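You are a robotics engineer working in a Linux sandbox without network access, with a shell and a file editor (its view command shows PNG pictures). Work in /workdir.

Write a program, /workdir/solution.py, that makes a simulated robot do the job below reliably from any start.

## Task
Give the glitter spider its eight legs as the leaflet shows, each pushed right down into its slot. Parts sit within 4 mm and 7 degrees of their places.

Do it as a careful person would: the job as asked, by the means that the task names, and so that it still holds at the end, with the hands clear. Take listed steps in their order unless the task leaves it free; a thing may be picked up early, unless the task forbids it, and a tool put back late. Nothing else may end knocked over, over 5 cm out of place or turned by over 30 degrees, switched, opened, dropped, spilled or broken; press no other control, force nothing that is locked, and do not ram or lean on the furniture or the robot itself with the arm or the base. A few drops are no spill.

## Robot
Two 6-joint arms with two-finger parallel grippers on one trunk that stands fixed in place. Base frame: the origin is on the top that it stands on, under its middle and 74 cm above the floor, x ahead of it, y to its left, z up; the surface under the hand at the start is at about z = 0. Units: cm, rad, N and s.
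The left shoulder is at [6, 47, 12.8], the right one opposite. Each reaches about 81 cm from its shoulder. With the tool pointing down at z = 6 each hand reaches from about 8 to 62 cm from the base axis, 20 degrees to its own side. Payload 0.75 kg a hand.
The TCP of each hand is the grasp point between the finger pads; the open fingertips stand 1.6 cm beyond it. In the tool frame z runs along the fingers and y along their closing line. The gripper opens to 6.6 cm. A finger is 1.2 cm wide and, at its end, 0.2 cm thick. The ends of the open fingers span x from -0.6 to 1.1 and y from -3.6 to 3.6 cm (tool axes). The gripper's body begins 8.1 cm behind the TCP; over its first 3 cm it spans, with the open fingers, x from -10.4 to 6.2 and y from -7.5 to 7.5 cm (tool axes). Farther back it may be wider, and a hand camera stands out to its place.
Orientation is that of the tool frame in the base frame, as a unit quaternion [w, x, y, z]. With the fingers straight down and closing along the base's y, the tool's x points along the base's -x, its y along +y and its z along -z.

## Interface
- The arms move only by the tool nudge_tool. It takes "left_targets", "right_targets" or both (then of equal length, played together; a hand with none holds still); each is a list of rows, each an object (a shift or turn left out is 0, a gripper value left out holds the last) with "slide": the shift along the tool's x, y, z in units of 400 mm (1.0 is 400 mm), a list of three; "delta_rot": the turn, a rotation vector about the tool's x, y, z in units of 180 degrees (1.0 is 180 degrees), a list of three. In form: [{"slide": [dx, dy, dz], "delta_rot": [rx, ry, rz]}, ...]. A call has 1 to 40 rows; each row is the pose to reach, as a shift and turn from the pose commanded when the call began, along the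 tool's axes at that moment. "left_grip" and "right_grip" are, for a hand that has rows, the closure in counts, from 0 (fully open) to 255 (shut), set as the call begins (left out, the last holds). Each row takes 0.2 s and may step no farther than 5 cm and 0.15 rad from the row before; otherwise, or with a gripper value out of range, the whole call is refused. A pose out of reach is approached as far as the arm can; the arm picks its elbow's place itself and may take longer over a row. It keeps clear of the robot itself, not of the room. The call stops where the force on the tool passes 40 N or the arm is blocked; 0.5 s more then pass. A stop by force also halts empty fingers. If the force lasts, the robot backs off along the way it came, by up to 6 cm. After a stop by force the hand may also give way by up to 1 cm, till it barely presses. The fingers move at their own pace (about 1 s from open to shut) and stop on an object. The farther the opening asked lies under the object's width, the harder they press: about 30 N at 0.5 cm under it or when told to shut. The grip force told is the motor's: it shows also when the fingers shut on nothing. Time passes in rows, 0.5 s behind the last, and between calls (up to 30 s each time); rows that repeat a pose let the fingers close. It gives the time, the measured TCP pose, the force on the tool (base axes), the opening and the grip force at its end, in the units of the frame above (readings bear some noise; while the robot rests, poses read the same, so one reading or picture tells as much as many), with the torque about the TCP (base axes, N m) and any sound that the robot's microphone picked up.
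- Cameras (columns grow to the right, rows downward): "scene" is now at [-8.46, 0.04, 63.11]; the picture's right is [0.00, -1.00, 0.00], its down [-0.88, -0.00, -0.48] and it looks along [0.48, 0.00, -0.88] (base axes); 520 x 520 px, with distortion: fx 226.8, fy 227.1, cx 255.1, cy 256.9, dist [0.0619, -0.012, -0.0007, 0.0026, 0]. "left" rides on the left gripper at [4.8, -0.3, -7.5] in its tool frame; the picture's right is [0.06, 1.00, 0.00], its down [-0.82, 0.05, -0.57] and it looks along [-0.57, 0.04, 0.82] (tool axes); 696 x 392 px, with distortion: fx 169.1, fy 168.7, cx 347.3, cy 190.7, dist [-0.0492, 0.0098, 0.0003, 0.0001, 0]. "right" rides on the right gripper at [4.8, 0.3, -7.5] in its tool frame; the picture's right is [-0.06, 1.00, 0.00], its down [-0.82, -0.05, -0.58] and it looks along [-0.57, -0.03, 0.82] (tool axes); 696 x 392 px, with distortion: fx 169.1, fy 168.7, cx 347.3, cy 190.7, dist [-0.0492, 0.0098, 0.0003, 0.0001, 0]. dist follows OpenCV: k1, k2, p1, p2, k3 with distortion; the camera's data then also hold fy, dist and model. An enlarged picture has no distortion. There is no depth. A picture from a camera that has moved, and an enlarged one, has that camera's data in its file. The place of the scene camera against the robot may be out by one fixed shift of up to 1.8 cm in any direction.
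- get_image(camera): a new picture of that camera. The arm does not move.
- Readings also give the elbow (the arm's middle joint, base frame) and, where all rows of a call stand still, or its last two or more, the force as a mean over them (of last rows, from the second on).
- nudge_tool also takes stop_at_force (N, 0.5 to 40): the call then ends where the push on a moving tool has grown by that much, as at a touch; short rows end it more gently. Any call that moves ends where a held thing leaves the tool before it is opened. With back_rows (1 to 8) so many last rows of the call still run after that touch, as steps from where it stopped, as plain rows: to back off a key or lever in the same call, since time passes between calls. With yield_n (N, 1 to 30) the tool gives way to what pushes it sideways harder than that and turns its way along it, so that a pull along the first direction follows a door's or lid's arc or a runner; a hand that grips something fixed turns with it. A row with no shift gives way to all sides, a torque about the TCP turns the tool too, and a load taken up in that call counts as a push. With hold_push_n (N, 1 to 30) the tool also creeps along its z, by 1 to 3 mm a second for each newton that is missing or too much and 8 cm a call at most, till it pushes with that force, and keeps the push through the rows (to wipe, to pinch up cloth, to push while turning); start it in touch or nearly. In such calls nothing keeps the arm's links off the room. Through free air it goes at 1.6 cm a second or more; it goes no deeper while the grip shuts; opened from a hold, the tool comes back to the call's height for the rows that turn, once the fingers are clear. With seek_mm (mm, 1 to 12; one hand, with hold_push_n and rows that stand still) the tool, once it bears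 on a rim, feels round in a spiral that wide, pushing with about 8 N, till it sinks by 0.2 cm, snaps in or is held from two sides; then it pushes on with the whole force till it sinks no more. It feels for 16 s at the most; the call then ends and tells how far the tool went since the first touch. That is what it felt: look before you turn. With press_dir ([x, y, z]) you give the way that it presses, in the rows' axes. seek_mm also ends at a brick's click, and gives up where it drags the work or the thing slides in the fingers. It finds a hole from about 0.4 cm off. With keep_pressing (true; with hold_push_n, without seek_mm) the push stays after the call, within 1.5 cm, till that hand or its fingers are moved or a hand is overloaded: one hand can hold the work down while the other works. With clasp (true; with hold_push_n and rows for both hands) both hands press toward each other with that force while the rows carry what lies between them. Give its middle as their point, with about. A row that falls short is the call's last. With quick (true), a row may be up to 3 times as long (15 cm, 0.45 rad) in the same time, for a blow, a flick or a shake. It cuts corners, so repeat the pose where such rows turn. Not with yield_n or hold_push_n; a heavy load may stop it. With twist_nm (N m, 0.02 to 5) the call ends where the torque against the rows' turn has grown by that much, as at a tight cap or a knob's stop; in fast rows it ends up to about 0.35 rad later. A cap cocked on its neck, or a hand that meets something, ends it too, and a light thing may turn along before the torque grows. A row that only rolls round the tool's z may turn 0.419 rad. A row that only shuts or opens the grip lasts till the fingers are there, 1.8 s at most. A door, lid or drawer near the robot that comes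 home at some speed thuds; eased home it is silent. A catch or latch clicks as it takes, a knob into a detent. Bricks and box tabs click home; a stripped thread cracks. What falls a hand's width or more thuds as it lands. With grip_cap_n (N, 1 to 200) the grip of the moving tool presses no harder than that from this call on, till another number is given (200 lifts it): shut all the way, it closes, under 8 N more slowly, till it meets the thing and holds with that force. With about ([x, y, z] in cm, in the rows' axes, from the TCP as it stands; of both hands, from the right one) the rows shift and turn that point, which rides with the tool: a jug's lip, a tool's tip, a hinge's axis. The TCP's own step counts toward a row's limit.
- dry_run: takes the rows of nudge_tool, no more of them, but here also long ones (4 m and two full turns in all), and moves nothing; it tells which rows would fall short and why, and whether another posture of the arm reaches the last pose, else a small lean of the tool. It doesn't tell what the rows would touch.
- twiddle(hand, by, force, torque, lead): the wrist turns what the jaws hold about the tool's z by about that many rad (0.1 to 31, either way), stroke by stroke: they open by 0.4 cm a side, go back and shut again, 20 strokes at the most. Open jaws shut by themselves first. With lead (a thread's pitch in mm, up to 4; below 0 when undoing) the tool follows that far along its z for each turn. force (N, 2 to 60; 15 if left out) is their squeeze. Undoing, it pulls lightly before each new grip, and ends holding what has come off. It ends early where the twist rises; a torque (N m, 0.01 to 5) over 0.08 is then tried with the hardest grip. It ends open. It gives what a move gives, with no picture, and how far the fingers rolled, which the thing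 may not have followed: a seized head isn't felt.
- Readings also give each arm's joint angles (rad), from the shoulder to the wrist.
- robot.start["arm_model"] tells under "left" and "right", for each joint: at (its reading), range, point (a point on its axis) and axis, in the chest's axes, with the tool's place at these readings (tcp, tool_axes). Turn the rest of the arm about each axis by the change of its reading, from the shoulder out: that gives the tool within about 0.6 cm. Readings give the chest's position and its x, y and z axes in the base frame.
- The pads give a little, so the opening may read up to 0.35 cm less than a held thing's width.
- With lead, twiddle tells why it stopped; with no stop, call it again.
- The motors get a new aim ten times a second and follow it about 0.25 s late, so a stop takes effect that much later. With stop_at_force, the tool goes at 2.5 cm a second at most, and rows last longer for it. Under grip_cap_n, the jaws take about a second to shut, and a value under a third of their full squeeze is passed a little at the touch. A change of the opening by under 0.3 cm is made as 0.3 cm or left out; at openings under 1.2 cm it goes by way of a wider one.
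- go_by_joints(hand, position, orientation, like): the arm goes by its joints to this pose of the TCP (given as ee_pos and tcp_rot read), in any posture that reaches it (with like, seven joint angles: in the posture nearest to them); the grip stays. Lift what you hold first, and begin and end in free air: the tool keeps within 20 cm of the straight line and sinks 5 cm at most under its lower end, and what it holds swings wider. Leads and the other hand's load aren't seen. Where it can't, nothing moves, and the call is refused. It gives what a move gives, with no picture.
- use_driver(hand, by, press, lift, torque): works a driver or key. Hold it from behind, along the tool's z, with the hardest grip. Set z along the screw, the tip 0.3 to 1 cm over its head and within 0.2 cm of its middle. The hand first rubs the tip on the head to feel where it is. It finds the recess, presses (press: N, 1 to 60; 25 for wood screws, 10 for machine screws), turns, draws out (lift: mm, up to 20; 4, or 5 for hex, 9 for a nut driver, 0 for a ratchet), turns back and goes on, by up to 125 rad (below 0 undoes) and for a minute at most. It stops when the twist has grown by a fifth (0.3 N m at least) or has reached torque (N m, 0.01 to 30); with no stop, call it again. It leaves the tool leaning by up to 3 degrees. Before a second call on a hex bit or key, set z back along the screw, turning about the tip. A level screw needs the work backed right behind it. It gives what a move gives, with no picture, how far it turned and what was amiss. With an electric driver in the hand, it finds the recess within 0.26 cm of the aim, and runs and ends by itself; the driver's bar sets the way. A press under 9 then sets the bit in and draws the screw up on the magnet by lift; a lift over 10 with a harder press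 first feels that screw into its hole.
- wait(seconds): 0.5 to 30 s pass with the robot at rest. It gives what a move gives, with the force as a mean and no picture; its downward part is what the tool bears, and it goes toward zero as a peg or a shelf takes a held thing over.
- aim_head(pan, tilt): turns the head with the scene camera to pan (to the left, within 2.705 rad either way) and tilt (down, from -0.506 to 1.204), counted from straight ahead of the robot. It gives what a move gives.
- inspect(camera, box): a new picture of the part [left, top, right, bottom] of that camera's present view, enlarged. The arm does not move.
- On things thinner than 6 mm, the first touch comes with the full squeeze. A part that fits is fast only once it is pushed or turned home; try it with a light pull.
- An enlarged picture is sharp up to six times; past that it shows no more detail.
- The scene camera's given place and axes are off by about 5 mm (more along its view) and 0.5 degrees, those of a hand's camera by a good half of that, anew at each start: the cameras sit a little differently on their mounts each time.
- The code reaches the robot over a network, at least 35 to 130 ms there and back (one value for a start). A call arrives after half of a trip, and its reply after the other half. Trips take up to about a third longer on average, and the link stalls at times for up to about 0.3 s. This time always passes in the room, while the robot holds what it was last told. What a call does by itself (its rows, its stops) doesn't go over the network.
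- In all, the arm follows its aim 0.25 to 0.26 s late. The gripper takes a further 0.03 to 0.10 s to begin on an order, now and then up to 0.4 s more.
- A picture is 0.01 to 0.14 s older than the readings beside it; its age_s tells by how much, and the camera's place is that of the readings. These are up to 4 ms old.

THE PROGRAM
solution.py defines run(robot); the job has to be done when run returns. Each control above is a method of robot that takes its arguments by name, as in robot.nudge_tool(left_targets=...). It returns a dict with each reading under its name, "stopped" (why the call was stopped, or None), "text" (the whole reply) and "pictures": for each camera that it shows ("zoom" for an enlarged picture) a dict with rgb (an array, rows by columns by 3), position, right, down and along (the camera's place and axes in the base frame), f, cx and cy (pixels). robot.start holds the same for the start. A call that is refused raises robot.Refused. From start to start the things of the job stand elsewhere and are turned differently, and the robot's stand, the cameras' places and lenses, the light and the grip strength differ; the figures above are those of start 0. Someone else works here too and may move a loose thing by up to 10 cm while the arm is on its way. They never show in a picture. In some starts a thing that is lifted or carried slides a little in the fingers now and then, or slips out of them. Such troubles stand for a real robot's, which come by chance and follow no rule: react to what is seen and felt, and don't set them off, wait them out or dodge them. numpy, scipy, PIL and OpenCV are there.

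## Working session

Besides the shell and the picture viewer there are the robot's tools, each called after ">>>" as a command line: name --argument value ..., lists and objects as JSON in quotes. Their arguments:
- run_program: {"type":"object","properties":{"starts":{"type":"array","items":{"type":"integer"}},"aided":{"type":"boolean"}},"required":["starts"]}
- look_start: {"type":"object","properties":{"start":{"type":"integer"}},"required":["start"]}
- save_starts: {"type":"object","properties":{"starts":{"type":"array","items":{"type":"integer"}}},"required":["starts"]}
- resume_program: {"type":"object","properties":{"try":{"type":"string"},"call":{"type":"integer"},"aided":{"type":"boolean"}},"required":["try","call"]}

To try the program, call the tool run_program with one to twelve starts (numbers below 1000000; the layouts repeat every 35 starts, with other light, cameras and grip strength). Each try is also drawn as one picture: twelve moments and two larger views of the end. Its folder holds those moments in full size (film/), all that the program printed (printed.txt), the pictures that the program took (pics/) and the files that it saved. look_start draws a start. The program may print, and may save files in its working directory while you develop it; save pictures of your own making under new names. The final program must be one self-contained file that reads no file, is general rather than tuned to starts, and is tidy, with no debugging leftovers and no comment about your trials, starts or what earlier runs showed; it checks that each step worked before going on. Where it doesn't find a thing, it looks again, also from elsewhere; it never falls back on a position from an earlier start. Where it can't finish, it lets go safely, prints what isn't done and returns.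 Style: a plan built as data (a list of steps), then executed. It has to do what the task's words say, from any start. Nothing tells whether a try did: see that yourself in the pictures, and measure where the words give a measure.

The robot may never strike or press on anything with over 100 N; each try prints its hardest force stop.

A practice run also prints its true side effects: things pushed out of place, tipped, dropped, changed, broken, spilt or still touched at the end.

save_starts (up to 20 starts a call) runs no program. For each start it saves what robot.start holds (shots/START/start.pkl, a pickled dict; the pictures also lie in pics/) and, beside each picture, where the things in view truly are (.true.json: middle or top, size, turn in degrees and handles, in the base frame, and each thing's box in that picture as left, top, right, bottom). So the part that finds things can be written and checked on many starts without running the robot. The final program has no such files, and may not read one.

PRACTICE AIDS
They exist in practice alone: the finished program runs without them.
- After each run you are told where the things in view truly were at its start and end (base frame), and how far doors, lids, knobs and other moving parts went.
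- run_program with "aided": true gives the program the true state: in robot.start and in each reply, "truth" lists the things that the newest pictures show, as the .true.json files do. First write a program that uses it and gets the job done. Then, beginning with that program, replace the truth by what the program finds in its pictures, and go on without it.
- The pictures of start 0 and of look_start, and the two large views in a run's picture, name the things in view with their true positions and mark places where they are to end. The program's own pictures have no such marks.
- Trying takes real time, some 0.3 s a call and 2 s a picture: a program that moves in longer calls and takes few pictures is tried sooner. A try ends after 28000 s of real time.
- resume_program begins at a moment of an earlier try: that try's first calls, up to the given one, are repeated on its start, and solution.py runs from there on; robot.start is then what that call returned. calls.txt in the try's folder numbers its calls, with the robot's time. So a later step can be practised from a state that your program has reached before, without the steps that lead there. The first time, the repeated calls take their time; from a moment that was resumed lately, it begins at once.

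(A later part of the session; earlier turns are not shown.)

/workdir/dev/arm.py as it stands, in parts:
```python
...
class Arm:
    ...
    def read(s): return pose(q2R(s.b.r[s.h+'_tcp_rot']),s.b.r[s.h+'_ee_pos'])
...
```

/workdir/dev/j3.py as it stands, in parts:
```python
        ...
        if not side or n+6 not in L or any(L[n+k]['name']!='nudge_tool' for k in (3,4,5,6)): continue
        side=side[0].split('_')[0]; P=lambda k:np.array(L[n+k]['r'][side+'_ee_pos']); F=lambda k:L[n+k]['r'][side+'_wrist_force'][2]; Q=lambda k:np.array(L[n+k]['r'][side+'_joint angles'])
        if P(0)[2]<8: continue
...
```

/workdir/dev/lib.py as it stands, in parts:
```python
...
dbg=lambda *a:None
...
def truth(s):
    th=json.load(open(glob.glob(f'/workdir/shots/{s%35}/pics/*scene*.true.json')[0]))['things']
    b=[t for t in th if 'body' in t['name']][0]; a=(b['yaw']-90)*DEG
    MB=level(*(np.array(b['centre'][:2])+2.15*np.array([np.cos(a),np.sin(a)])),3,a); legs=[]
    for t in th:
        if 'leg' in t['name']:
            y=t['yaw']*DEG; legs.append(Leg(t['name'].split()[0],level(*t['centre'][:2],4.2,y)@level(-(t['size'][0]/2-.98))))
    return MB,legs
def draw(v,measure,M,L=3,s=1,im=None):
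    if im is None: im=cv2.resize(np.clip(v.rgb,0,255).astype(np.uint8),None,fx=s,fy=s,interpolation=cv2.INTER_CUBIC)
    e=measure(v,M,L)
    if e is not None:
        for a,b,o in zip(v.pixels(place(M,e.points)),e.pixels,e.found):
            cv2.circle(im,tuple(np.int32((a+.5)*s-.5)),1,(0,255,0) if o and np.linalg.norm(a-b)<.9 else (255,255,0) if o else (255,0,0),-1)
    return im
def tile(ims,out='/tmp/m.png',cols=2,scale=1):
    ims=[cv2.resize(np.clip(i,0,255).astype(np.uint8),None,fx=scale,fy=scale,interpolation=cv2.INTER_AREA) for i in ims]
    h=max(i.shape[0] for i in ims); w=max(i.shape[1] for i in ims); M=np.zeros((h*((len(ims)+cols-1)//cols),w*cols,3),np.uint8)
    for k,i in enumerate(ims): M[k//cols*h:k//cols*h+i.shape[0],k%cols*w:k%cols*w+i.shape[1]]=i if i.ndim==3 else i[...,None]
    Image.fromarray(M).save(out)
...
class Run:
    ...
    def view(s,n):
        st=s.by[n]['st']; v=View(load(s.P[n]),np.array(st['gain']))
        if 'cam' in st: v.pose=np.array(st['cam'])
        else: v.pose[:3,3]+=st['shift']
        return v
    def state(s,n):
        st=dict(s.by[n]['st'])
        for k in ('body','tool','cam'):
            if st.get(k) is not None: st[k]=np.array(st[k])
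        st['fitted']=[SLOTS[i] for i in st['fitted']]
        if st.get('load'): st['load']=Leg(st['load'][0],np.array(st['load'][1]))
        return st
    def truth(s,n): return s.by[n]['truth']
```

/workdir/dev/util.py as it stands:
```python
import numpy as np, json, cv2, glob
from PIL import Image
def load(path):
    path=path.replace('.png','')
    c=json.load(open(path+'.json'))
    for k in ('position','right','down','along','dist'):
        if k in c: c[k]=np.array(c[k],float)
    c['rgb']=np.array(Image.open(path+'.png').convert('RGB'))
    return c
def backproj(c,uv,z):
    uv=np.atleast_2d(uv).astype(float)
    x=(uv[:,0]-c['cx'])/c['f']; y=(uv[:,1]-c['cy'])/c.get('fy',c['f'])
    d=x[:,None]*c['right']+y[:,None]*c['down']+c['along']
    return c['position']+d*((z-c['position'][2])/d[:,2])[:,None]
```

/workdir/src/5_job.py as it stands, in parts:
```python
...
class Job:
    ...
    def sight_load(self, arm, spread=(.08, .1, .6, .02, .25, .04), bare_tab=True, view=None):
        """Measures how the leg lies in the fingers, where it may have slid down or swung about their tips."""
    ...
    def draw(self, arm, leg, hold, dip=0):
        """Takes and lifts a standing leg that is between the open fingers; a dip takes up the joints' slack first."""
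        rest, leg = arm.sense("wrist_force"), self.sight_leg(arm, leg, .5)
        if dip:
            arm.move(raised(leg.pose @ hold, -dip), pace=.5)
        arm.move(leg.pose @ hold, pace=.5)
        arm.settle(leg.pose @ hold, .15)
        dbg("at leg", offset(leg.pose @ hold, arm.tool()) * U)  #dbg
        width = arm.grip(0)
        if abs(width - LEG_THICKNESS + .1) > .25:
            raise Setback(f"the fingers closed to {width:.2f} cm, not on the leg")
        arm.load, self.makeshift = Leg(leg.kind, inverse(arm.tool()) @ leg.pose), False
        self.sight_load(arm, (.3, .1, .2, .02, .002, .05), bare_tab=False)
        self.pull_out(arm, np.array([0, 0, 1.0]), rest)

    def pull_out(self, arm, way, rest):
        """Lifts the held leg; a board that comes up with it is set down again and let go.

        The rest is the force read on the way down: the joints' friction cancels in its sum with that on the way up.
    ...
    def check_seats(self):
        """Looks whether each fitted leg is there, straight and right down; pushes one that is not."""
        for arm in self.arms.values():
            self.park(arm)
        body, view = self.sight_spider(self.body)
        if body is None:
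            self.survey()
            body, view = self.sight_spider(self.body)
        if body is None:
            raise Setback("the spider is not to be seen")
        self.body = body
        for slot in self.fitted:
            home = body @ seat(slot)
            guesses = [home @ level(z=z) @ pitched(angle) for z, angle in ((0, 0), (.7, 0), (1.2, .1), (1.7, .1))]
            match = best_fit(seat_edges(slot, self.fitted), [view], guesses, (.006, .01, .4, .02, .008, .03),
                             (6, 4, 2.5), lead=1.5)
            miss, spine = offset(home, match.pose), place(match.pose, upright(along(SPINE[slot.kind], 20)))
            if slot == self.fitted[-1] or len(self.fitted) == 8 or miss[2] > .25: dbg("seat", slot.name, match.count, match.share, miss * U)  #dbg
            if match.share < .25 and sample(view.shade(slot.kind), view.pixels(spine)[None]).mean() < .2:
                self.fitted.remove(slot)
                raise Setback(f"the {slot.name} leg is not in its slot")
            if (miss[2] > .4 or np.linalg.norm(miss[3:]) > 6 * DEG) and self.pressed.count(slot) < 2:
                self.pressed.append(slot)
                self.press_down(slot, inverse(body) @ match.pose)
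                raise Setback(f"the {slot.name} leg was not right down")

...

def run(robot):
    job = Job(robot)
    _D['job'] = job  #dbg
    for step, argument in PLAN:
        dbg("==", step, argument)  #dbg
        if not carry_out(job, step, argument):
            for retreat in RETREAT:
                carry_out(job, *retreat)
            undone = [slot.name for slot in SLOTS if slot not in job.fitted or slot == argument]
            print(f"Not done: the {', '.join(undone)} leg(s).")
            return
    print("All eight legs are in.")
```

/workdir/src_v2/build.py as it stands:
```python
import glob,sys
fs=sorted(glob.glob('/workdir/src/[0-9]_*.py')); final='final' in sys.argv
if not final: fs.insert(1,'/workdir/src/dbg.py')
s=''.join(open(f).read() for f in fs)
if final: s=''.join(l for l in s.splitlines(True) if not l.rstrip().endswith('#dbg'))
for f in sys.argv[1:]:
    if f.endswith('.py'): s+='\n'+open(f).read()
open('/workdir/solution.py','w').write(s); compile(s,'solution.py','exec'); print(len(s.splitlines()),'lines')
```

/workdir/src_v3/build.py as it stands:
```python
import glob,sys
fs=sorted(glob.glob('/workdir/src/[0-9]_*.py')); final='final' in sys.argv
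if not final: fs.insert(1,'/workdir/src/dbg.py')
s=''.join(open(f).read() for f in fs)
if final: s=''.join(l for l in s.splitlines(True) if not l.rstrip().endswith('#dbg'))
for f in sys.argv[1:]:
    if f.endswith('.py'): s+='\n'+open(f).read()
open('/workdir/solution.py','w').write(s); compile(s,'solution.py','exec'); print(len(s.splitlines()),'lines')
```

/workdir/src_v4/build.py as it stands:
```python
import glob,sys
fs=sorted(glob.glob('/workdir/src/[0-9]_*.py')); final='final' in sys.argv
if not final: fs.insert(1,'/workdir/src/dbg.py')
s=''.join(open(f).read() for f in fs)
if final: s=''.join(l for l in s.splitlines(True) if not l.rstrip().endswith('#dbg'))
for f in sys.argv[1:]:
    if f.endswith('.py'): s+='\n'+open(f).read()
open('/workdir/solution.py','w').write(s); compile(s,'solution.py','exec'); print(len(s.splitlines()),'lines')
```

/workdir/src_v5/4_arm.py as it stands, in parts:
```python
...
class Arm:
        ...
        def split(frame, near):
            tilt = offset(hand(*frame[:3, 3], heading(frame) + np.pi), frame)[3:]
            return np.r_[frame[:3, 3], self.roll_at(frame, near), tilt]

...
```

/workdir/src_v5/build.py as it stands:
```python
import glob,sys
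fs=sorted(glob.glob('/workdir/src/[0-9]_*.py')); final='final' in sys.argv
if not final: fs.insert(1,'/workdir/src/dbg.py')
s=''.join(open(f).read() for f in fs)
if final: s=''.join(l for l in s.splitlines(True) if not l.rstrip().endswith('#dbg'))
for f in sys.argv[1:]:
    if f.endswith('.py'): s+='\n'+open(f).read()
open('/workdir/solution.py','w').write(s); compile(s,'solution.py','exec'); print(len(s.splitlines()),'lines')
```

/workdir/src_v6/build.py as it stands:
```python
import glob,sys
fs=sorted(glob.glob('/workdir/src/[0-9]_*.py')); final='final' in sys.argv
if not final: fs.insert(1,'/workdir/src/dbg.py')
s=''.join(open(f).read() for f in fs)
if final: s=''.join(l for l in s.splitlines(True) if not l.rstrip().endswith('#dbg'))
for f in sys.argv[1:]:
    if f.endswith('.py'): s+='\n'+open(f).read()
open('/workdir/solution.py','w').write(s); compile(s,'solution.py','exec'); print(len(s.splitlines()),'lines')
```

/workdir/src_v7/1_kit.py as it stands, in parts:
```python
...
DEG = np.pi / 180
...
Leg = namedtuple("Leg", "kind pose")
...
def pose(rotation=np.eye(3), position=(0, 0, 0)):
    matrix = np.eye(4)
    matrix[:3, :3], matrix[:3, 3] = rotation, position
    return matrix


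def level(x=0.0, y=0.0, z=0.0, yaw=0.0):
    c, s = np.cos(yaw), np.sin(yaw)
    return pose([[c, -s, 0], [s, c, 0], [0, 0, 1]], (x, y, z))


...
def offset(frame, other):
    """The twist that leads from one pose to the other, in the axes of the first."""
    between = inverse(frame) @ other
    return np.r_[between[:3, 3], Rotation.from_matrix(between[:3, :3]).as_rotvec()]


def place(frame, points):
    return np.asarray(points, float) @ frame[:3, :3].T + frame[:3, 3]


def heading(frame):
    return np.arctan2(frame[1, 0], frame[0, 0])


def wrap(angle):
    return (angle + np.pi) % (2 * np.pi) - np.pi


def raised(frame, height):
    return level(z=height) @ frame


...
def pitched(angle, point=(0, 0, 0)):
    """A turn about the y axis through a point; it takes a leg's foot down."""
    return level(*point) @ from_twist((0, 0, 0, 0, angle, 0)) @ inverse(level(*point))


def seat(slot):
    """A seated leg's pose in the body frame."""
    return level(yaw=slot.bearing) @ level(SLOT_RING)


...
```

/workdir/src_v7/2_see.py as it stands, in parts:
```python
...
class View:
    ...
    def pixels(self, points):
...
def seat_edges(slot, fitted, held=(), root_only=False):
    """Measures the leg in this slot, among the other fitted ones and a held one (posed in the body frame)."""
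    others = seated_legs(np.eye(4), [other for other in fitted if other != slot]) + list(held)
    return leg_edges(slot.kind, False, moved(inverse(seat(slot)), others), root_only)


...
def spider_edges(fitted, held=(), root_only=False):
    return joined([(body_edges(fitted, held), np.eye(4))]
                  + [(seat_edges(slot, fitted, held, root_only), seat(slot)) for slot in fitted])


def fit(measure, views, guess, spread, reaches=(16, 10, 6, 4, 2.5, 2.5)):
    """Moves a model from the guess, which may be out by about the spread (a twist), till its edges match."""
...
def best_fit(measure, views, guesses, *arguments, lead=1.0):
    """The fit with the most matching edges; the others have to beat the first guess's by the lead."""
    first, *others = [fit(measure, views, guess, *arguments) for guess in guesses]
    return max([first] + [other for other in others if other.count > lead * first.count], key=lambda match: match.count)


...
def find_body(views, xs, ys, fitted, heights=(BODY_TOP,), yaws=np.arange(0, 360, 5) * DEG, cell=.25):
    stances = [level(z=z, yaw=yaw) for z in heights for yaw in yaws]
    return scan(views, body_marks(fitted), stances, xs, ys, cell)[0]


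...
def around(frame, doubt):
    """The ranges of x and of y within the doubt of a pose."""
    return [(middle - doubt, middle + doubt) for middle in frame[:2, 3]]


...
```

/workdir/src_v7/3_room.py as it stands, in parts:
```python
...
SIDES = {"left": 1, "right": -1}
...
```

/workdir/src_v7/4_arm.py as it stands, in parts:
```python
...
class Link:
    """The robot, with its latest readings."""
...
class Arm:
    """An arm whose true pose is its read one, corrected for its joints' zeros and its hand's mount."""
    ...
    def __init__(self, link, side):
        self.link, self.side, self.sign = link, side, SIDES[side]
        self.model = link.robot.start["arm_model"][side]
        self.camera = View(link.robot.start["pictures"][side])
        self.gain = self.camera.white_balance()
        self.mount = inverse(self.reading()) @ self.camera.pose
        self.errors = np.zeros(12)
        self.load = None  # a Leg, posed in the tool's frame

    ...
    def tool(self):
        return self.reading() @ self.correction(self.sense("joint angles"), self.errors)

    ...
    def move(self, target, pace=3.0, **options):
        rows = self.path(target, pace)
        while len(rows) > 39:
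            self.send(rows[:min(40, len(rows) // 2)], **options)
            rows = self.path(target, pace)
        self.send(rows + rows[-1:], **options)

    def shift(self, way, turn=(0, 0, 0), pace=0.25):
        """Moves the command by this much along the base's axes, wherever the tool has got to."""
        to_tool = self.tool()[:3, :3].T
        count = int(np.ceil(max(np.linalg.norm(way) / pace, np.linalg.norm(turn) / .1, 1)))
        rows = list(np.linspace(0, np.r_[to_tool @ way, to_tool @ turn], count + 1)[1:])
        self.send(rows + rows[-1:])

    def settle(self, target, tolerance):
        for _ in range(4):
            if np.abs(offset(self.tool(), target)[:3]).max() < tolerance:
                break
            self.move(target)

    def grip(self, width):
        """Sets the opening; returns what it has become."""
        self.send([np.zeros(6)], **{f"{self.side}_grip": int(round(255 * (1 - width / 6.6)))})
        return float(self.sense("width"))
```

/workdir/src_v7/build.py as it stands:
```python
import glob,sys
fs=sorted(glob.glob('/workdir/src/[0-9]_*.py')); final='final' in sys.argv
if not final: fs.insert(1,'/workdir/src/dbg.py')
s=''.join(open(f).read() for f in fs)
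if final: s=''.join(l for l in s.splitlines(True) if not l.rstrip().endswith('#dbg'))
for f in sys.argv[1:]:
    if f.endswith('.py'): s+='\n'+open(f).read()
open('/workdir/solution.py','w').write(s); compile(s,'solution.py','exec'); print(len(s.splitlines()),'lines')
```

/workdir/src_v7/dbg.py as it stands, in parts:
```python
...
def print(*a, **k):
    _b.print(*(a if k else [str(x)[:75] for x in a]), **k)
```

```bash
cd /workdir; cat dev/lib.py; grep -n "def seat_edges" -A22 src/2_see.py; grep -n "def best_fit" -A14 src/2_see.py; grep -n "^def fit" -B1 -A48 src/2_see.py
```

```text
import glob,time,sys,json
from util import load
from PIL import Image
dbg=lambda *a:None
for f in sorted(glob.glob('/workdir/src/[0-9]_*.py')): exec(compile(open(f).read(),f,'exec'))
np.set_printoptions(precision=2,suppress=True,linewidth=170)
U=np.array([10,10,10,57.3,57.3,57.3])
def truth(s):
    th=json.load(open(glob.glob(f'/workdir/shots/{s%35}/pics/*scene*.true.json')[0]))['things']
    b=[t for t in th if 'body' in t['name']][0]; a=(b['yaw']-90)*DEG
    MB=level(*(np.array(b['centre'][:2])+2.15*np.array([np.cos(a),np.sin(a)])),3,a); legs=[]
    for t in th:
        if 'leg' in t['name']:
            y=t['yaw']*DEG; legs.append(Leg(t['name'].split()[0],level(*t['centre'][:2],4.2,y)@level(-(t['size'][0]/2-.98))))
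    return MB,legs
def draw(v,measure,M,L=3,s=1,im=None):
    if im is None: im=cv2.resize(np.clip(v.rgb,0,255).astype(np.uint8),None,fx=s,fy=s,interpolation=cv2.INTER_CUBIC)
    e=measure(v,M,L)
    if e is not None:
        for a,b,o in zip(v.pixels(place(M,e.points)),e.pixels,e.found):
            cv2.circle(im,tuple(np.int32((a+.5)*s-.5)),1,(0,255,0) if o and np.linalg.norm(a-b)<.9 else (255,255,0) if o else (255,0,0),-1)
    return im
def tile(ims,out='/tmp/m.png',cols=2,scale=1):
    ims=[cv2.resize(np.clip(i,0,255).astype(np.uint8),None,fx=scale,fy=scale,interpolation=cv2.INTER_AREA) for i in ims]
    h=max(i.shape[0] for i in ims); w=max(i.shape[1] for i in ims); M=np.zeros((h*((len(ims)+cols-1)//cols),w*cols,3),np.uint8)
    for k,i in enumerate(ims): M[k//cols*h:k//cols*h+i.shape[0],k%cols*w:k%cols*w+i.shape[1]]=i if i.ndim==3 else i[...,None]
    Image.fromarray(M).save(out)
def pics_of(d):
    L=[json.loads(l) for l in open(d+'/log.jsonl')]; fs=sorted(glob.glob(d+'/pics/*.png'),key=lambda f:int(f.split('/')[-1].split('_')[0]))[3:]
    ns=[l['n'] for l in L if l['name'] in ('inspect','get_image')]
    return L,dict(zip(ns,fs))

class Run:
    def __init__(s,d):
        s.d=d if d.startswith('/') else glob.glob(f'/workdir/runs/{d}')[0]; s.L,s.P=pics_of(s.d); s.by={l['n']:l for l in s.L}
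    def view(s,n):
        st=s.by[n]['st']; v=View(load(s.P[n]),np.array(st['gain']))
        if 'cam' in st: v.pose=np.array(st['cam'])
        else: v.pose[:3,3]+=st['shift']
        return v
    def state(s,n):
        st=dict(s.by[n]['st'])
        for k in ('body','tool','cam'):
            if st.get(k) is not None: st[k]=np.array(st[k])
        st['fitted']=[SLOTS[i] for i in st['fitted']]
        if st.get('load'): st['load']=Leg(st['load'][0],np.array(st['load'][1]))
        return st
    def truth(s,n): return s.by[n]['truth']
296:def seat_edges(slot, fitted, held=(), root_only=False):
297-    """Measures the leg in this slot, among the other fitted ones and a held one (posed in the body frame)."""
298-    others = seated_legs(np.eye(4), [other for other in fitted if other != slot]) + list(held)
299-    return leg_edges(slot.kind, False, moved(inverse(seat(slot)), others), root_only)
300-
301-
302-def joined(parts):
303-    """Measures several parts, each a measure and a pose, as one thing."""
304-
305-    def measure(view, frame, reach):
306-        seen = [edges._replace(points=place(where, edges.points)) for part, where in parts
307-                for edges in [part(view, frame @ where, reach)] if edges is not None]
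308-        return Edges(*map(np.concatenate, zip(*seen))) if seen else None
309-
310-    return measure
311-
312-
313-def spider_edges(fitted, held=(), root_only=False):
314-    return joined([(body_edges(fitted, held), np.eye(4))]
315-                  + [(seat_edges(slot, fitted, held, root_only), seat(slot)) for slot in fitted])
316-
317-
318-def fit(measure, views, guess, spread, reaches=(16, 10, 6, 4, 2.5, 2.5)):
341:def best_fit(measure, views, guesses, *arguments, lead=1.0):
342-    """The fit with the most matching edges; the others have to beat the first guess's by the lead."""
343-    first, *others = [fit(measure, views, guess, *arguments) for guess in guesses]
344-    return max([first] + [other for other in others if other.count > lead * first.count], key=lambda match: match.count)
345-
346-
347-# ----------------------------------------------------------------------------------------- finders
348-
349-# All that a fallen leg is told from and taken from among; stands are all legs as they stood in the boards.
350-Known = namedtuple("Known", "body legs stands leaflet")
351-
352-
353-def best_view(views, point):
354-    return min(views, key=lambda view: np.abs(view.pixels(point) / view.size - .5).max())
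355-
317-
318:def fit(measure, views, guess, spread, reaches=(16, 10, 6, 4, 2.5, 2.5)):
319-    """Moves a model from the guess, which may be out by about the spread (a twist), till its edges match."""
320-    frame, stiffness = guess, np.diag(1 / np.square(spread))
321-    for reach in reaches:
322-        seen = [(view, edges) for view in views for edges in [measure(view, frame, reach)] if edges is not None]
323-        if not seen:
324-            return Fit(guess, 0, 0.0)
325-        found = np.concatenate([edges.found for _, edges in seen])
326-
327-        def misses(trial):
328-            return np.concatenate([((edges.pixels - view.pixels(place(trial, edges.points))) * edges.normals).sum(1)
329-                                   for view, edges in seen])
330-
331-        for narrowing in (2, 3.5, 5, 6.5):
332-            miss = misses(frame)
333-            slopes = np.stack([(miss - misses(frame @ from_twist(axis * 1e-4))) / 1e-4 for axis in np.eye(6)], 1)
334-            weight = found / (1 + (miss * narrowing / reach) ** 2) / (.24 * reach) ** 2
335-            frame = frame @ from_twist(np.linalg.solve(slopes.T @ (slopes * weight[:, None]) + stiffness,
336-                                                       slopes.T @ (weight * miss) - stiffness @ offset(guess, frame)))
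337-    matched = found & (np.abs(misses(frame)) < 0.9)
338-    return Fit(frame, int(matched.sum()), float(matched.mean()))
339-
340-
341-def best_fit(measure, views, guesses, *arguments, lead=1.0):
342-    """The fit with the most matching edges; the others have to beat the first guess's by the lead."""
343-    first, *others = [fit(measure, views, guess, *arguments) for guess in guesses]
344-    return max([first] + [other for other in others if other.count > lead * first.count], key=lambda match: match.count)
345-
346-
347-# ----------------------------------------------------------------------------------------- finders
348-
349-# All that a fallen leg is told from and taken from among; stands are all legs as they stood in the boards.
350-Known = namedtuple("Known", "body legs stands leaflet")
351-
352-
353-def best_view(views, point):
354-    return min(views, key=lambda view: np.abs(view.pixels(point) / view.size - .5).max())
355-
356-
357-def find_legs(views, xs, ys, known):
358-    """The legs that stand in a board, the clearest first, but for the known ones."""
359-    stances = [level(z=BOARD_TOP, yaw=yaw) for yaw in np.arange(0, 360, 3) * DEG]
360-    candidates = []
361-    for kind in OUTLINE:
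362-        for score, guess in scan(views, leg_marks(kind), stances, xs, ys, .25, most=14):
363-            view = best_view(views, place(guess, (4, 0, 3)))
364-            if score > .6:
365-                match = fit(leg_edges(kind), [view], guess, (1, 1, .2, .01, .01, .2), (8, 5, 3, 2.5))
366-                candidates.append((match, kind, view))
--
491-
492:def fit_stray(views, leg, known, doubt, reaches, shifts=()):
493-    measure = leg_edges(leg.kind, True, moved(inverse(leg.pose), known.legs))
494-    guesses = [leg.pose] + [level(*shift) @ leg.pose for shift in shifts]
495-    return best_fit(measure, views, guesses, doubt * np.array([1, 1, 1, .2, .2, .2]), reaches, lead=1.5)
496-
497-
498-def find_stray(views, kind, known, spot):
499-    """The leg that lies near the spot and is none of the known ones, or None."""
500-    legs = []
501-    for leg in known.legs:
502-        match = fit(leg_edges(leg.kind), views, leg.pose, (1, 1, .5, .01, .01, .04), (24, 16, 10, 6, 4, 2.5))
503-        legs.append(Leg(leg.kind, match.pose) if match.share > .25 else leg)
504-    known = known._replace(legs=legs)
505-    matches = [fit_stray(views, guess, known, .7, (14, 10, 6, 4, 2.5))
506-               for guess in stray_guesses(views, kind, known, spot)]
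507-    if not matches:
508-        return None
509-    stray = Leg(kind, max(matches, key=lambda match: match.count).pose)
510-    singly = [fit_stray([view], stray, known, .15, (10, 6, 4, 2.5)) for view in views]
511-    count, share = np.mean([match[1:] for match in singly], 0)
512-    dbg("located", count, share, dbg_stray(stray))  #dbg
513-    return stray if count > 55 and share > .42 and not any(coincide(stray, leg) for leg in legs) else None
```

```bash
cd /workdir/dev; cat > k0.py <<'E'
from lib import *
R=Run('025_start58'); ims=[]
for n in (131,):
    v=R.view(n); st=R.state(n); fitted=st['fitted']
    yaws = heading(st['body']) + np.arange(-6, 6.1, 1.5) * DEG
    score, g = find_body([v], *around(st['body'], 1.5), fitted, yaws=yaws, cell=.15)
    m = fit(spider_edges(fitted), [v], g, (1, 1, 1.5, .002, .002, .03), (8, 5, 3, 2.5))
    body=m.pose; slot=fitted[0]; home=body@seat(slot); print(m.count,m.share,body[:3,3])
    for z,a in ((0, 0), (.7, 0), (1.2, .1), (1.7, .1)):
        f=fit(seat_edges(slot,fitted),[v],home@level(z=z)@pitched(a),(.006, .01, .4, .02, .008, .03),(6,4,2.5)); print(f.count,round(f.share,2),offset(home,f.pose)*U)
    ims+= [cv2.resize(np.clip(v.rgb,0,255).astype(np.uint8),None,fx=2,fy=2,interpolation=cv2.INTER_CUBIC),draw(v,seat_edges(slot,fitted),home,3,2)]
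    c=(v.pixels(place(home,[(5,0,3)]))[0]*2).astype(int); ims=[i[max(0,c[1]-300):c[1]+300,max(0,c[0]-250):c[0]+250] for i in ims]
    print([ (t['centre'],t.get('tilt')) for t in R.truth(n) if 'leg' in t['name'] and np.hypot(*(np.array(t['centre'][:2])-body[:2,3]))<10])
tile(ims)
E
python3 k0.py
```

```text
385 0.77 [21.72 -1.18  3.1 ]
74 0.37 [ 0.01  0.05  4.35 -0.51  0.42 -0.41]
77 0.39 [ 0.01  0.06  5.2  -0.55  0.47 -0.32]
86 0.4 [-0.73  0.06  4.72  0.08  5.17 -0.68]
65 0.38 [ 0.11  0.08 18.03 -1.6   5.81 -1.71]
[([30.4, 0.4, 5.8], 0)]
```

View /tmp/m.png

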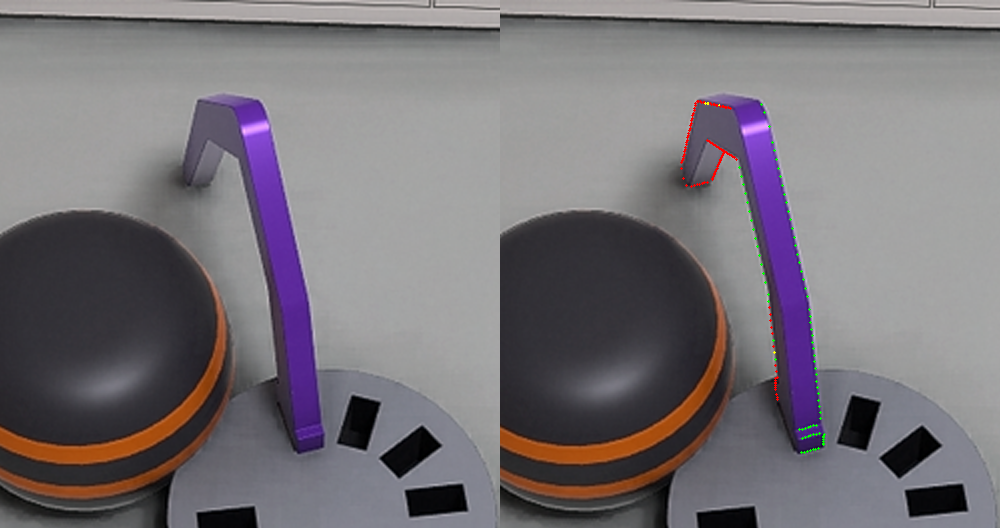

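```bash
cd /workdir/dev; cat > k1.py <<'E'
from lib import *
import re,pickle
from multiprocessing import Pool
def one(d):
    R=Run(d); T=open(R.d+'/dbg.txt').read(); ns=[int(x) for x in re.findall(r'\[(\d+)\] seat',T)]; out=[]
    for n in sorted({ns[0],ns[-1]}):
        v=R.view(n); st=R.state(n); fitted=st['fitted']
        yaws = heading(st['body']) + np.arange(-6, 6.1, 1.5) * DEG
        score, g = find_body([v], *around(st['body'], 1.5), fitted, yaws=yaws, cell=.15)
        m = fit(spider_edges(fitted), [v], g, (1, 1, 1.5, .002, .002, .03), (8, 5, 3, 2.5))
        way=m.pose[:3,3]-v.pose[:3,3]; way*=(3-m.pose[2,3])/way[2]; v.pose[:3,3]+=way; body=level(*(m.pose[:3,3]+way),heading(m.pose))
        for slot in fitted:
            row=[]
            for fake in (0,.5,1):
                home=body@seat(slot)@level(z=-fake); me=seat_edges(slot,fitted)
                t=fit(me,[v],home,(.006,.01,.03,.02,.008,.03),(6,4,2.5))
                f=best_fit(me,[v],[home@level(z=z)@pitched(a) for z,a in ((0, 0), (.7, 0), (1.2, .1), (1.7, .1))],(.006, .01, .4, .02, .008, .03),(6,4,2.5),lead=1.5)
                row+=[t.count,f.count,offset(home,f.pose)[2],offset(home,t.pose)[2]]
            out.append((d,n,slot.name,row))
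    return out
ds=[d.split('/')[-1] for d in glob.glob('/workdir/runs/02[35]_*')]+['024_start50']
A=sum(Pool(6).map(one,ds),[]); pickle.dump(A,open('/tmp/k1.pkl','wb'))
B=np.array([a[3] for a in A]); print(len(B))
for k in range(3):
    t,f,z,tz=B[:,4*k:4*k+4].T; print('fake',k,'z>.4',(z>.4).mean().round(2),'z>.3',(z>.3).mean().round(2),[ (l,((z>.3)&(f>l*t)).mean().round(2)) for l in (1.05,1.1,1.2,1.3,1.5)])
for a in A:
    if a[3][2]>.2: print(a[:3],np.array(a[3][:4]))
E
time python3 k1.py
```

```text
189
fake 0 z>.4 0.01 z>.3 0.01 [(1.05, np.float64(0.0)), (1.1, np.float64(0.0)), (1.2, np.float64(0.0)), (1.3, np.float64(0.0)), (1.5, np.float64(0.0))]
fake 1 z>.4 0.99 z>.3 1.0 [(1.05, np.float64(0.96)), (1.1, np.float64(0.9)), (1.2, np.float64(0.72)), (1.3, np.float64(0.43)), (1.5, np.float64(0.15))]
fake 2 z>.4 0.98 z>.3 0.99 [(1.05, np.float64(0.96)), (1.1, np.float64(0.93)), (1.2, np.float64(0.93)), (1.3, np.float64(0.9)), (1.5, np.float64(0.6))]
('025_start58', 131, 'rear left') [84.   71.    0.44  0.01]
real	0m27.890s
user	0m54.423s
sys	0m0.527s
```

```bash
cd /workdir; python3 - <<'E'
p='src/5_job.py'; s=open(p).read()
a='''            match = best_fit(seat_edges(slot, self.fitted), [view], guesses, (.006, .01, .4, .02, .008, .03),
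                             (6, 4, 2.5), lead=1.5)
'''
b='''            measure, reaches = seat_edges(slot, self.fitted), (6, 4, 2.5)
            match = max(fit(measure, [view], home, (.006, .01, .03, .02, .008, .03), reaches),
                        best_fit(measure, [view], guesses, (.006, .01, .4, .02, .008, .03), reaches, lead=1.5),
                        key=lambda match: match.count)
'''
assert a in s; open(p,'w').write(s.replace(a,b))
import pickle,json,numpy as np
L={l['n']:l for l in map(json.loads,open('runs/019_start9/log.jsonl'))}
side=[k for k in L[311]['args'] if 'targets' in k][0].split('_')[0]; print(side, L[309]['r'][side+'_wrist_force'], L[313]['st']['errors'] )
m=pickle.load(open('shots/9/start.pkl','rb'))['arm_model'][side]
open('dev/x4.py','w').write(f'''
def run(robot):
    job = Job.__new__(Job); job.link = Link(robot); job.untouched = []
    arm = Arm.__new__(Arm); arm.link, arm.side, arm.sign = job.link, {side!r}, SIDES[{side!r}]
    arm.model = {json.dumps(m,default=lambda o:np.asarray(o).tolist())}
    arm.errors = np.array({L[313]['st']['errors']})
    arm.load = Leg("long", np.eye(4)); rest = np.array({L[309]['r'][side+'_wrist_force']})
    try:
        job.pull_out(arm, np.array([0, 0, 1.]), rest); dbg("free")
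    except Setback as s:
        dbg("SETBACK", s)
''')
E
python3 src/build.py dev/x4.py
```

```text
left [-0.5, -0.5, 1.4] [-0.002429200895956965, 0.0002875945619925949, -0.0009741751621404789, 0.0527530304313127, -0.024104409969342506, 0.028526078617778335, -0.06859313080782083, 0.22720201718792327, -0.006042623814848364, -0.009300585851447019, -0.0020482337717425275, -0.00017446663811370632]
1793 lines
```

>>> resume_program --try "019_start9" --call 313 --aided true

```text
start 9: the program crashed; ended at 448 s after 0 calls; force stops 0; side effects: spider leg6 is still touched; picture: runs/026_start9/film.png
truly, at the start (base frame, cm): spider body middle [13.2, -2.0, 3.4], turned -14.0 degrees; long spider leg middle [15.2, -25.2, 7.0], turned -95.0 degrees; short spider leg middle [21.3, -24.5, 5.9], turned -95.0 degrees; long spider leg middle [27.2, -26.3, 7.0], turned -95.0 degrees; short spider leg middle [33.3, -25.7, 5.9], turned -95.0 degrees; short spider leg middle [15.7, 22.9, 5.9], turned 113.0 degrees; short spider leg middle [21.3, 25.3, 5.9], turned 113.0 degrees; long spider leg middle [26.3, 28.7, 7.0], turned 113.0 degrees; long spider leg middle [31.8, 31.1, 7.0], turned 113.0 degrees; spider leaflet middle [51.0, -4.6, 13.3], turned -93.0 degrees; spider fittings board middle [24.1, -26.0, 2.1], turned -95.0 degrees; spider parts board middle [23.6, 27.4, 2.1], turned -67.0 degrees
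truly, at the end (base frame, cm): spider body middle [22.1, 1.7, 3.4], turned -6.0 degrees; long spider leg middle [17.2, 6.5, 5.8], turned 124.0 degrees; short spider leg middle [35.4, -10.2, 0.4], turned 170.0 degrees; long spider leg middle [26.8, -26.7, 7.0], turned -94.0 degrees; short spider leg middle [36.0, -22.0, 1.6], turned -82.0 degrees; short spider leg middle [15.2, 23.0, 5.9], turned 119.0 degrees; short spider leg middle [21.0, 25.5, 5.9], turned 114.0 degrees; long spider leg middle [27.9, 5.4, 5.8], turned 44.0 degrees; long spider leg middle [31.5, 31.4, 7.0], turned 113.0 degrees; spider parts board middle [23.3, 27.7, 2.1], turned -67.0 degrees; spider fittings board middle [23.8, -26.4, 2.1], turned -95.0 degrees; spider leaflet middle [51.0, -4.6, 13.3], turned -93.0 degrees
Traceback (most recent call last):
  File "solution.py", line 1787, in run
    arm.model = {"at": [0.88017, 0.1768, 0.0, 1.20044, 0.00087, 1.78425, 0.87319], "range": [[-3.05433, 3.05433], [-1.81514, 1.22173], [0.0, 0.0], [0.03491, 3.10669], [-3.05433, 3.05433], [-1.8326, 2.19911], [-3.05433, 3.05433]], "point": [[6.0, 47.0, -4.8], [6.0, 47.0, 0.0], [6.0, 47.0, 0.0], [13.1, 38.41, 28.49], [25.6, 23.29, 32.34], [31.85, 15.72, 34.26], [31.71, 15.88, 23.79]], "axis": [[0.0, 0.0, -1.0], [0.7708, 0.6371, 0.0], [0.0, 0.0, 0.0], [0.7708, 0.6371, 0.0], [-0.6252, 0.7564, -0.1924], [0.7709, 0.6369, -0.0009], [0.0134, -0.0148, 0.9998]], "slides": [false, false, false, false, false, false, false], "tcp": [31.59, 16.02, 14.29], "tool_axes": [[-0.9999, 0.0062, 0.0127], [0.0064, 0.9999, 0.0147], [-0.0126, 0.0148, -0.9998]]}
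                                                                                                                                                                                                                                                                                                                                                                                                                                                                                                                                                                                          ^^^^^
NameError: name 'false' is not defined. Did you mean: 'False'?
```

```bash
cd /workdir; sed -i '1i false = False' dev/x4.py; python3 src/build.py dev/x4.py; grep -E "^\[(30[4-9]|31[0-6])\]" runs/019_start9/dbg.txt | cut -c1-160; python3 - <<'E'
import json
L={l['n']:l for l in map(json.loads,open('/workdir/runs/019_start9/log.jsonl'))}
for n in range(305,318):
    print(n,L[n]['name'],[(t['centre'],t['yaw'],t.get('tilt')) for t in L[n]['truth'] or [] if t['centre'][1]>18 and t['centre'][0]<24.5])
E
```

```text
1794 lines
[304] scene body 0.98 655 0.95
[304] survey [ 21.8  -1.1 -95.4] true [21.9 -0.4] -96 shift [-1.1 -0.6 -0.2] l(33,26,114) s(22,21,114) s(17,19,114) l(27,-22,-94) t=581
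[308] sight leg 2.5 118 0.88 [ 0.  -5.2 -1.4  0.   0.1 -0.1]
[310] sight leg 0.5 98 0.98 [-0.3 -0.6  0.1 -0.1  0.   0.2]
[311] at leg [-0.2 -0.3  1.2  0.1 -0.1 -5.4]
[313] sight load 103 0.85 [-0.1 -0.  -0.1  0.3  0.  -3.5] swing -0.03 hand 0.2 true 1
305 nudge_tool [([15.5, 23.1, 5.9], 114.0, 1), ([21.0, 25.5, 5.9], 113.0, 1), ([23.3, 27.6, 2.1], -67.0, 0)]
306 nudge_tool [([15.5, 23.1, 5.9], 114.0, 1), ([21.0, 25.5, 5.9], 113.0, 1), ([23.3, 27.6, 2.1], -67.0, 0)]
307 nudge_tool [([15.5, 23.1, 5.9], 114.0, 1), ([21.0, 25.5, 5.9], 113.0, 1), ([23.3, 27.6, 2.1], -67.0, 0)]
308 inspect [([15.5, 23.1, 5.9], 114.0, 1), ([21.0, 25.5, 5.9], 113.0, 1), ([23.3, 27.6, 2.1], -67.0, 0)]
309 nudge_tool [([15.5, 23.1, 5.9], 114.0, 1), ([21.0, 25.5, 5.9], 113.0, 1), ([23.3, 27.6, 2.1], -67.0, 0)]
310 inspect [([15.5, 23.1, 5.9], 114.0, 1), ([21.0, 25.5, 5.9], 113.0, 1), ([23.3, 27.6, 2.1], -67.0, 0)]
311 nudge_tool [([15.5, 23.1, 5.9], 114.0, 1), ([21.0, 25.5, 5.9], 113.0, 1), ([23.3, 27.6, 2.1], -67.0, 0)]
312 nudge_tool [([15.2, 23.0, 5.9], 119.0, 1), ([21.0, 25.5, 5.9], 114.0, 1), ([23.3, 27.7, 2.1], -67.0, 0)]
313 inspect [([15.2, 23.0, 5.9], 119.0, 1), ([21.0, 25.5, 5.9], 114.0, 1), ([23.3, 27.7, 2.1], -67.0, 0)]
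314 nudge_tool [([15.0, 23.6, 6.2], 119.0, 1), ([21.0, 26.1, 6.0], 112.0, 1), ([23.3, 28.2, 2.2], -68.0, 0)]
315 nudge_tool [([15.4, 23.1, 7.8], 119.0, 1), ([21.2, 25.8, 7.1], 115.0, 4), ([23.1, 27.8, 3.1], -65.0, 4)]
316 nudge_tool [([15.3, 23.1, 9.0], 119.0, 1), ([20.9, 26.0, 7.9], 118.0, 7), ([22.7, 28.0, 3.8], -62.0, 7)]
317 nudge_tool [([15.0, 22.8, 19.8], 119.0, 8), ([20.5, 25.9, 17.2], 120.0, 23), ([21.5, 27.0, 12.7], -59.0, 19)]
```

>>> resume_program --try "019_start9" --call 313 --aided true

```text
start 9: the program ran to its end; ended at 467 s after 15 calls; force stops 0; side effects: none; picture: runs/027_start9/film.png
truly, at the start (base frame, cm): spider body middle [13.2, -2.0, 3.4], turned -14.0 degrees; long spider leg middle [15.2, -25.2, 7.0], turned -95.0 degrees; short spider leg middle [21.3, -24.5, 5.9], turned -95.0 degrees; long spider leg middle [27.2, -26.3, 7.0], turned -95.0 degrees; short spider leg middle [33.3, -25.7, 5.9], turned -95.0 degrees; short spider leg middle [15.7, 22.9, 5.9], turned 113.0 degrees; short spider leg middle [21.3, 25.3, 5.9], turned 113.0 degrees; long spider leg middle [26.3, 28.7, 7.0], turned 113.0 degrees; long spider leg middle [31.8, 31.1, 7.0], turned 113.0 degrees; spider leaflet middle [51.0, -4.6, 13.3], turned -93.0 degrees; spider fittings board middle [24.1, -26.0, 2.1], turned -95.0 degrees; spider parts board middle [23.6, 27.4, 2.1], turned -67.0 degrees
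truly, at the end (base frame, cm): spider body middle [22.1, 1.7, 3.4], turned -6.0 degrees; long spider leg middle [17.2, 6.5, 5.8], turned 124.0 degrees; short spider leg middle [35.4, -10.2, 0.4], turned 170.0 degrees; long spider leg middle [26.8, -26.7, 7.0], turned -94.0 degrees; short spider leg middle [36.0, -22.0, 1.6], turned -82.0 degrees; short spider leg middle [15.3, 22.7, 5.9], turned 120.0 degrees; short spider leg middle [21.0, 25.4, 5.9], turned 116.0 degrees; long spider leg middle [27.9, 5.4, 5.8], turned 44.0 degrees; long spider leg middle [31.3, 31.8, 7.0], turned 115.0 degrees; spider parts board middle [23.1, 27.7, 2.1], turned -64.0 degrees; spider fittings board middle [23.8, -26.4, 2.1], turned -95.0 degrees; spider leaflet middle [51.0, -4.6, 13.3], turned -93.0 degrees
```

```bash
cd /workdir; cat runs/027_start9/dbg.txt | cut -c1-150; grep -h "at leg" runs/01[89]*/dbg.txt runs/02[0-5]*/dbg.txt | tr -d '[]' | awk '{a=$NF<0?-$NF:$NF; k=int(a); h[k]++} END{for(k in h) print k, h[k]}' | sort -n | tr '\n' ';'; echo; grep -E "^\[(62[4-9]|63[0-6])\]" runs/024_start39/dbg.txt | cut -c1-160; python3 - <<'E'
import json
L={l['n']:l for l in map(json.loads,open('/workdir/runs/024_start39/log.jsonl'))}
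import numpy as np
side=[k for k in L[631]['args'] if 'targets' in k][0].split('_')[0]; p=np.array(L[631]['r'][side+'_ee_pos'])
for n in (560,590,610,625,629,631,632,634,635):
    print(n,L[n]['name'],[(t['name'][7:12],t['centre'],t['yaw'],t.get('tilt')) for t in L[n]['truth'] or [] if np.linalg.norm(np.array(t['centre'][:2])-p[:2])<13])
E
```

```text
[1]   pull 1 -3.7
[2]   pull 2 -3.8
[11] at stray [-1.1  0.4  0.4] 3.41
[15] SETBACK the board came up with the leg
0 540;1 2;2 1;5 1;6 1;
[627] sight leg 2.5 61 0.6 [-2.5 -1.9 -0.1  0.2  0.  -2.9]
[629] sight leg 0.5 73 0.61 [1.7 0.2 1.8 0.3 0.  0.3]
[631] at leg [ 0.1  1.   0.9 -0.2 -0.1  0.5]
[633] sight load 99 0.82 [-0.1  0.8  1.1 -1.1  0.1 -0.6] swing 0.05 hand -1.4 true 4
560 nudge_tool [('ider ', [36.6, 29.8, 7.0], 84.0, 5), ('parts', [27.2, 30.6, 2.1], -95.0, 0)]
590 nudge_tool [('ider ', [36.6, 29.8, 7.0], 84.0, 5), ('parts', [27.2, 30.6, 2.1], -95.0, 0)]
610 inspect [('ider ', [36.6, 29.8, 7.0], 84.0, 5), ('parts', [27.2, 30.6, 2.1], -95.0, 0)]
625 nudge_tool [('ider ', [36.6, 29.8, 7.0], 84.0, 5), ('parts', [27.2, 30.6, 2.1], -95.0, 0)]
629 inspect [('ider ', [36.6, 29.8, 7.0], 84.0, 5), ('parts', [27.2, 30.6, 2.1], -95.0, 0)]
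631 nudge_tool [('ider ', [36.6, 29.8, 7.0], 84.0, 5), ('parts', [27.2, 30.6, 2.1], -95.0, 0)]
632 nudge_tool [('ider ', [36.7, 29.8, 7.0], 82.0, 4), ('parts', [27.2, 30.6, 2.1], -96.0, 0)]
634 nudge_tool [('ider ', [36.4, 30.0, 7.2], 82.0, 4), ('parts', [26.9, 30.9, 2.1], -96.0, 0)]
635 nudge_tool [('ider ', [36.7, 30.0, 8.6], 81.0, 4), ('parts', [27.5, 31.1, 2.9], -98.0, 3)]
```

```bash
cd /workdir; python3 - <<'E'
p='src/5_job.py'; s=open(p).read()
a='''        self.sight_load(arm, (.3, .1, .2, .02, .002, .05), bare_tab=False)
        self.pull_out('''
b='''        self.sight_load(arm, (.3, .1, .2, .02, .002, .05), bare_tab=False)
        skew = wrap(heading(arm.tool()) - heading(leg.pose @ hold))
        if abs(skew) > 2 * DEG:  # the wrist is at its stop and the tab is wedged: turn the board till it has play
            for turn in (5 * DEG, -4 * DEG):
                arm.shift((0, 0, 0), (0, 0, turn * np.sign(skew)))
        self.pull_out('''
assert a in s; open(p,'w').write(s.replace(a,b))
t=open('dev/x4.py').read()
t=t.replace('''    try:
''','''    for turn in (5 * DEG, -4 * DEG):
        arm.shift((0, 0, 0), (0, 0, turn))
    try:
''',1); open('dev/x4.py','w').write(t)
E
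python3 src/build.py dev/x4.py
```

```text
1800 lines
```

>>> resume_program --try "019_start9" --call 313 --aided true

```text
start 9: the program ran to its end; ended at 468 s after 16 calls; force stops 0; side effects: none; picture: runs/028_start9/film.png
truly, at the start (base frame, cm): spider body middle [13.2, -2.0, 3.4], turned -14.0 degrees; long spider leg middle [15.2, -25.2, 7.0], turned -95.0 degrees; short spider leg middle [21.3, -24.5, 5.9], turned -95.0 degrees; long spider leg middle [27.2, -26.3, 7.0], turned -95.0 degrees; short spider leg middle [33.3, -25.7, 5.9], turned -95.0 degrees; short spider leg middle [15.7, 22.9, 5.9], turned 113.0 degrees; short spider leg middle [21.3, 25.3, 5.9], turned 113.0 degrees; long spider leg middle [26.3, 28.7, 7.0], turned 113.0 degrees; long spider leg middle [31.8, 31.1, 7.0], turned 113.0 degrees; spider leaflet middle [51.0, -4.6, 13.3], turned -93.0 degrees; spider fittings board middle [24.1, -26.0, 2.1], turned -95.0 degrees; spider parts board middle [23.6, 27.4, 2.1], turned -67.0 degrees
truly, at the end (base frame, cm): spider body middle [22.1, 1.7, 3.4], turned -6.0 degrees; long spider leg middle [17.2, 6.5, 5.8], turned 124.0 degrees; short spider leg middle [35.4, -10.2, 0.4], turned 170.0 degrees; long spider leg middle [26.8, -26.7, 7.0], turned -94.0 degrees; short spider leg middle [36.0, -22.0, 1.6], turned -82.0 degrees; short spider leg middle [15.3, 22.8, 5.9], turned 121.0 degrees; short spider leg middle [20.9, 25.7, 5.9], turned 116.0 degrees; long spider leg middle [27.9, 5.4, 5.8], turned 44.0 degrees; long spider leg middle [31.2, 32.1, 7.0], turned 116.0 degrees; spider parts board middle [23.0, 27.8, 2.1], turned -63.0 degrees; spider fittings board middle [23.8, -26.4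, 2.1], turned -95.0 degrees; spider leaflet middle [51.0, -4.6, 13.3], turned -93.0 degrees
```

```bash
cd /workdir; cat runs/028_start9/dbg.txt | cut -c1-150; python3 - <<'E'
import json
L={l['n']:l for l in map(json.loads,open('/workdir/runs/028_start9/log.jsonl'))}
for n in range(1,8):
    print(n,L[n]['r']['left_joint angles'][6],L[n]['r']['left_moment'],[(t['centre'],t['yaw'],t.get('tilt')) for t in L[n]['truth'] or [] if t['centre'][1]>18 and t['centre'][0]<24.5])
E
```

```text
[3]   pull 1 -3.1
[4]   pull 2 -5.1
[12] at stray [-0.8  0.1  0.4] 3.58
[16] SETBACK the board came up with the leg
1 -2.978 [-0.01, 0.05, -0.28] [([15.1, 22.9, 5.9], 122.0, 0), ([21.1, 25.6, 5.9], 114.0, 1), ([23.4, 27.8, 2.1], -66.0, 0)]
2 -3.025 [-0.11, -0.04, 0.04] [([15.2, 23.0, 5.9], 120.0, 0), ([21.1, 25.6, 5.9], 114.0, 1), ([23.4, 27.8, 2.1], -66.0, 0)]
3 -3.032 [-0.07, 0.06, -0.04] [([15.0, 23.6, 6.2], 120.0, 1), ([21.0, 26.2, 6.0], 113.0, 1), ([23.3, 28.3, 2.2], -67.0, 0)]
4 -3.032 [-0.07, 0.08, -0.16] [([15.3, 23.2, 7.7], 120.0, 1), ([21.1, 26.0, 7.1], 116.0, 4), ([23.1, 28.0, 3.1], -64.0, 4)]
5 -3.028 [0.07, 0.05, -0.13] [([15.4, 22.9, 7.7], 120.0, 1), ([21.2, 25.7, 7.1], 116.0, 4), ([23.1, 27.8, 3.0], -63.0, 4)]
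6 -3.025 [0.01, 0.04, -0.05] [([15.5, 22.5, 7.7], 120.0, 2), ([20.9, 25.4, 5.9], 117.0, 1), ([23.1, 27.6, 2.1], -62.0, 0)]
7 -3.023 [-0.09, -0.01, -0.05] [([15.5, 22.6, 7.3], 121.0, 2), ([20.9, 25.4, 5.9], 117.0, 1), ([23.1, 27.6, 2.1], -62.0, 0)]
```

```bash
cd /workdir; python3 - <<'E'
t=open('dev/x4.py').read()
a='''    for turn in (5 * DEG, -4 * DEG):
        arm.shift((0, 0, 0), (0, 0, turn))
'''
open('dev/x4b.py','w').write(t.replace(a,a.replace('5 *','11 *').replace('-4 *','-10 *')))
open('dev/x4a.py','w').write(t.replace(a,'''    here = arm.tool(); arm.grip(2.8); arm.move(raised(here, -1.2), pace=.5); arm.move(here, pace=.5); arm.settle(here, .15); arm.grip(0)
'''))
E
python3 src/build.py dev/x4a.py
```

```text
1799 lines
```

>>> resume_program --try "019_start9" --call 313 --aided true

```text
start 9: the program ran to its end; ended at 461 s after 10 calls; force stops 0; side effects: spider leg6 is still touched; picture: runs/029_start9/film.png
truly, at the start (base frame, cm): spider body middle [13.2, -2.0, 3.4], turned -14.0 degrees; long spider leg middle [15.2, -25.2, 7.0], turned -95.0 degrees; short spider leg middle [21.3, -24.5, 5.9], turned -95.0 degrees; long spider leg middle [27.2, -26.3, 7.0], turned -95.0 degrees; short spider leg middle [33.3, -25.7, 5.9], turned -95.0 degrees; short spider leg middle [15.7, 22.9, 5.9], turned 113.0 degrees; short spider leg middle [21.3, 25.3, 5.9], turned 113.0 degrees; long spider leg middle [26.3, 28.7, 7.0], turned 113.0 degrees; long spider leg middle [31.8, 31.1, 7.0], turned 113.0 degrees; spider leaflet middle [51.0, -4.6, 13.3], turned -93.0 degrees; spider fittings board middle [24.1, -26.0, 2.1], turned -95.0 degrees; spider parts board middle [23.6, 27.4, 2.1], turned -67.0 degrees
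truly, at the end (base frame, cm): spider body middle [22.1, 1.7, 3.4], turned -6.0 degrees; long spider leg middle [17.2, 6.5, 5.8], turned 124.0 degrees; short spider leg middle [35.4, -10.2, 0.4], turned 170.0 degrees; long spider leg middle [26.8, -26.7, 7.0], turned -94.0 degrees; short spider leg middle [36.0, -22.0, 1.6], turned -82.0 degrees; short spider leg middle [15.1, 22.9, 22.3], turned 119.0 degrees; short spider leg middle [21.0, 25.6, 5.9], turned 113.0 degrees; long spider leg middle [27.9, 5.4, 5.8], turned 44.0 degrees; long spider leg middle [31.5, 31.4, 7.0], turned 113.0 degrees; spider parts board middle [23.3, 27.7, 2.1], turned -67.0 degrees; spider fittings board middle [23.8, -26.4, 2.1], turned -95.0 degrees
```

```bash
cd /workdir; python3 src/build.py dev/x4b.py
```

```text
1800 lines
```

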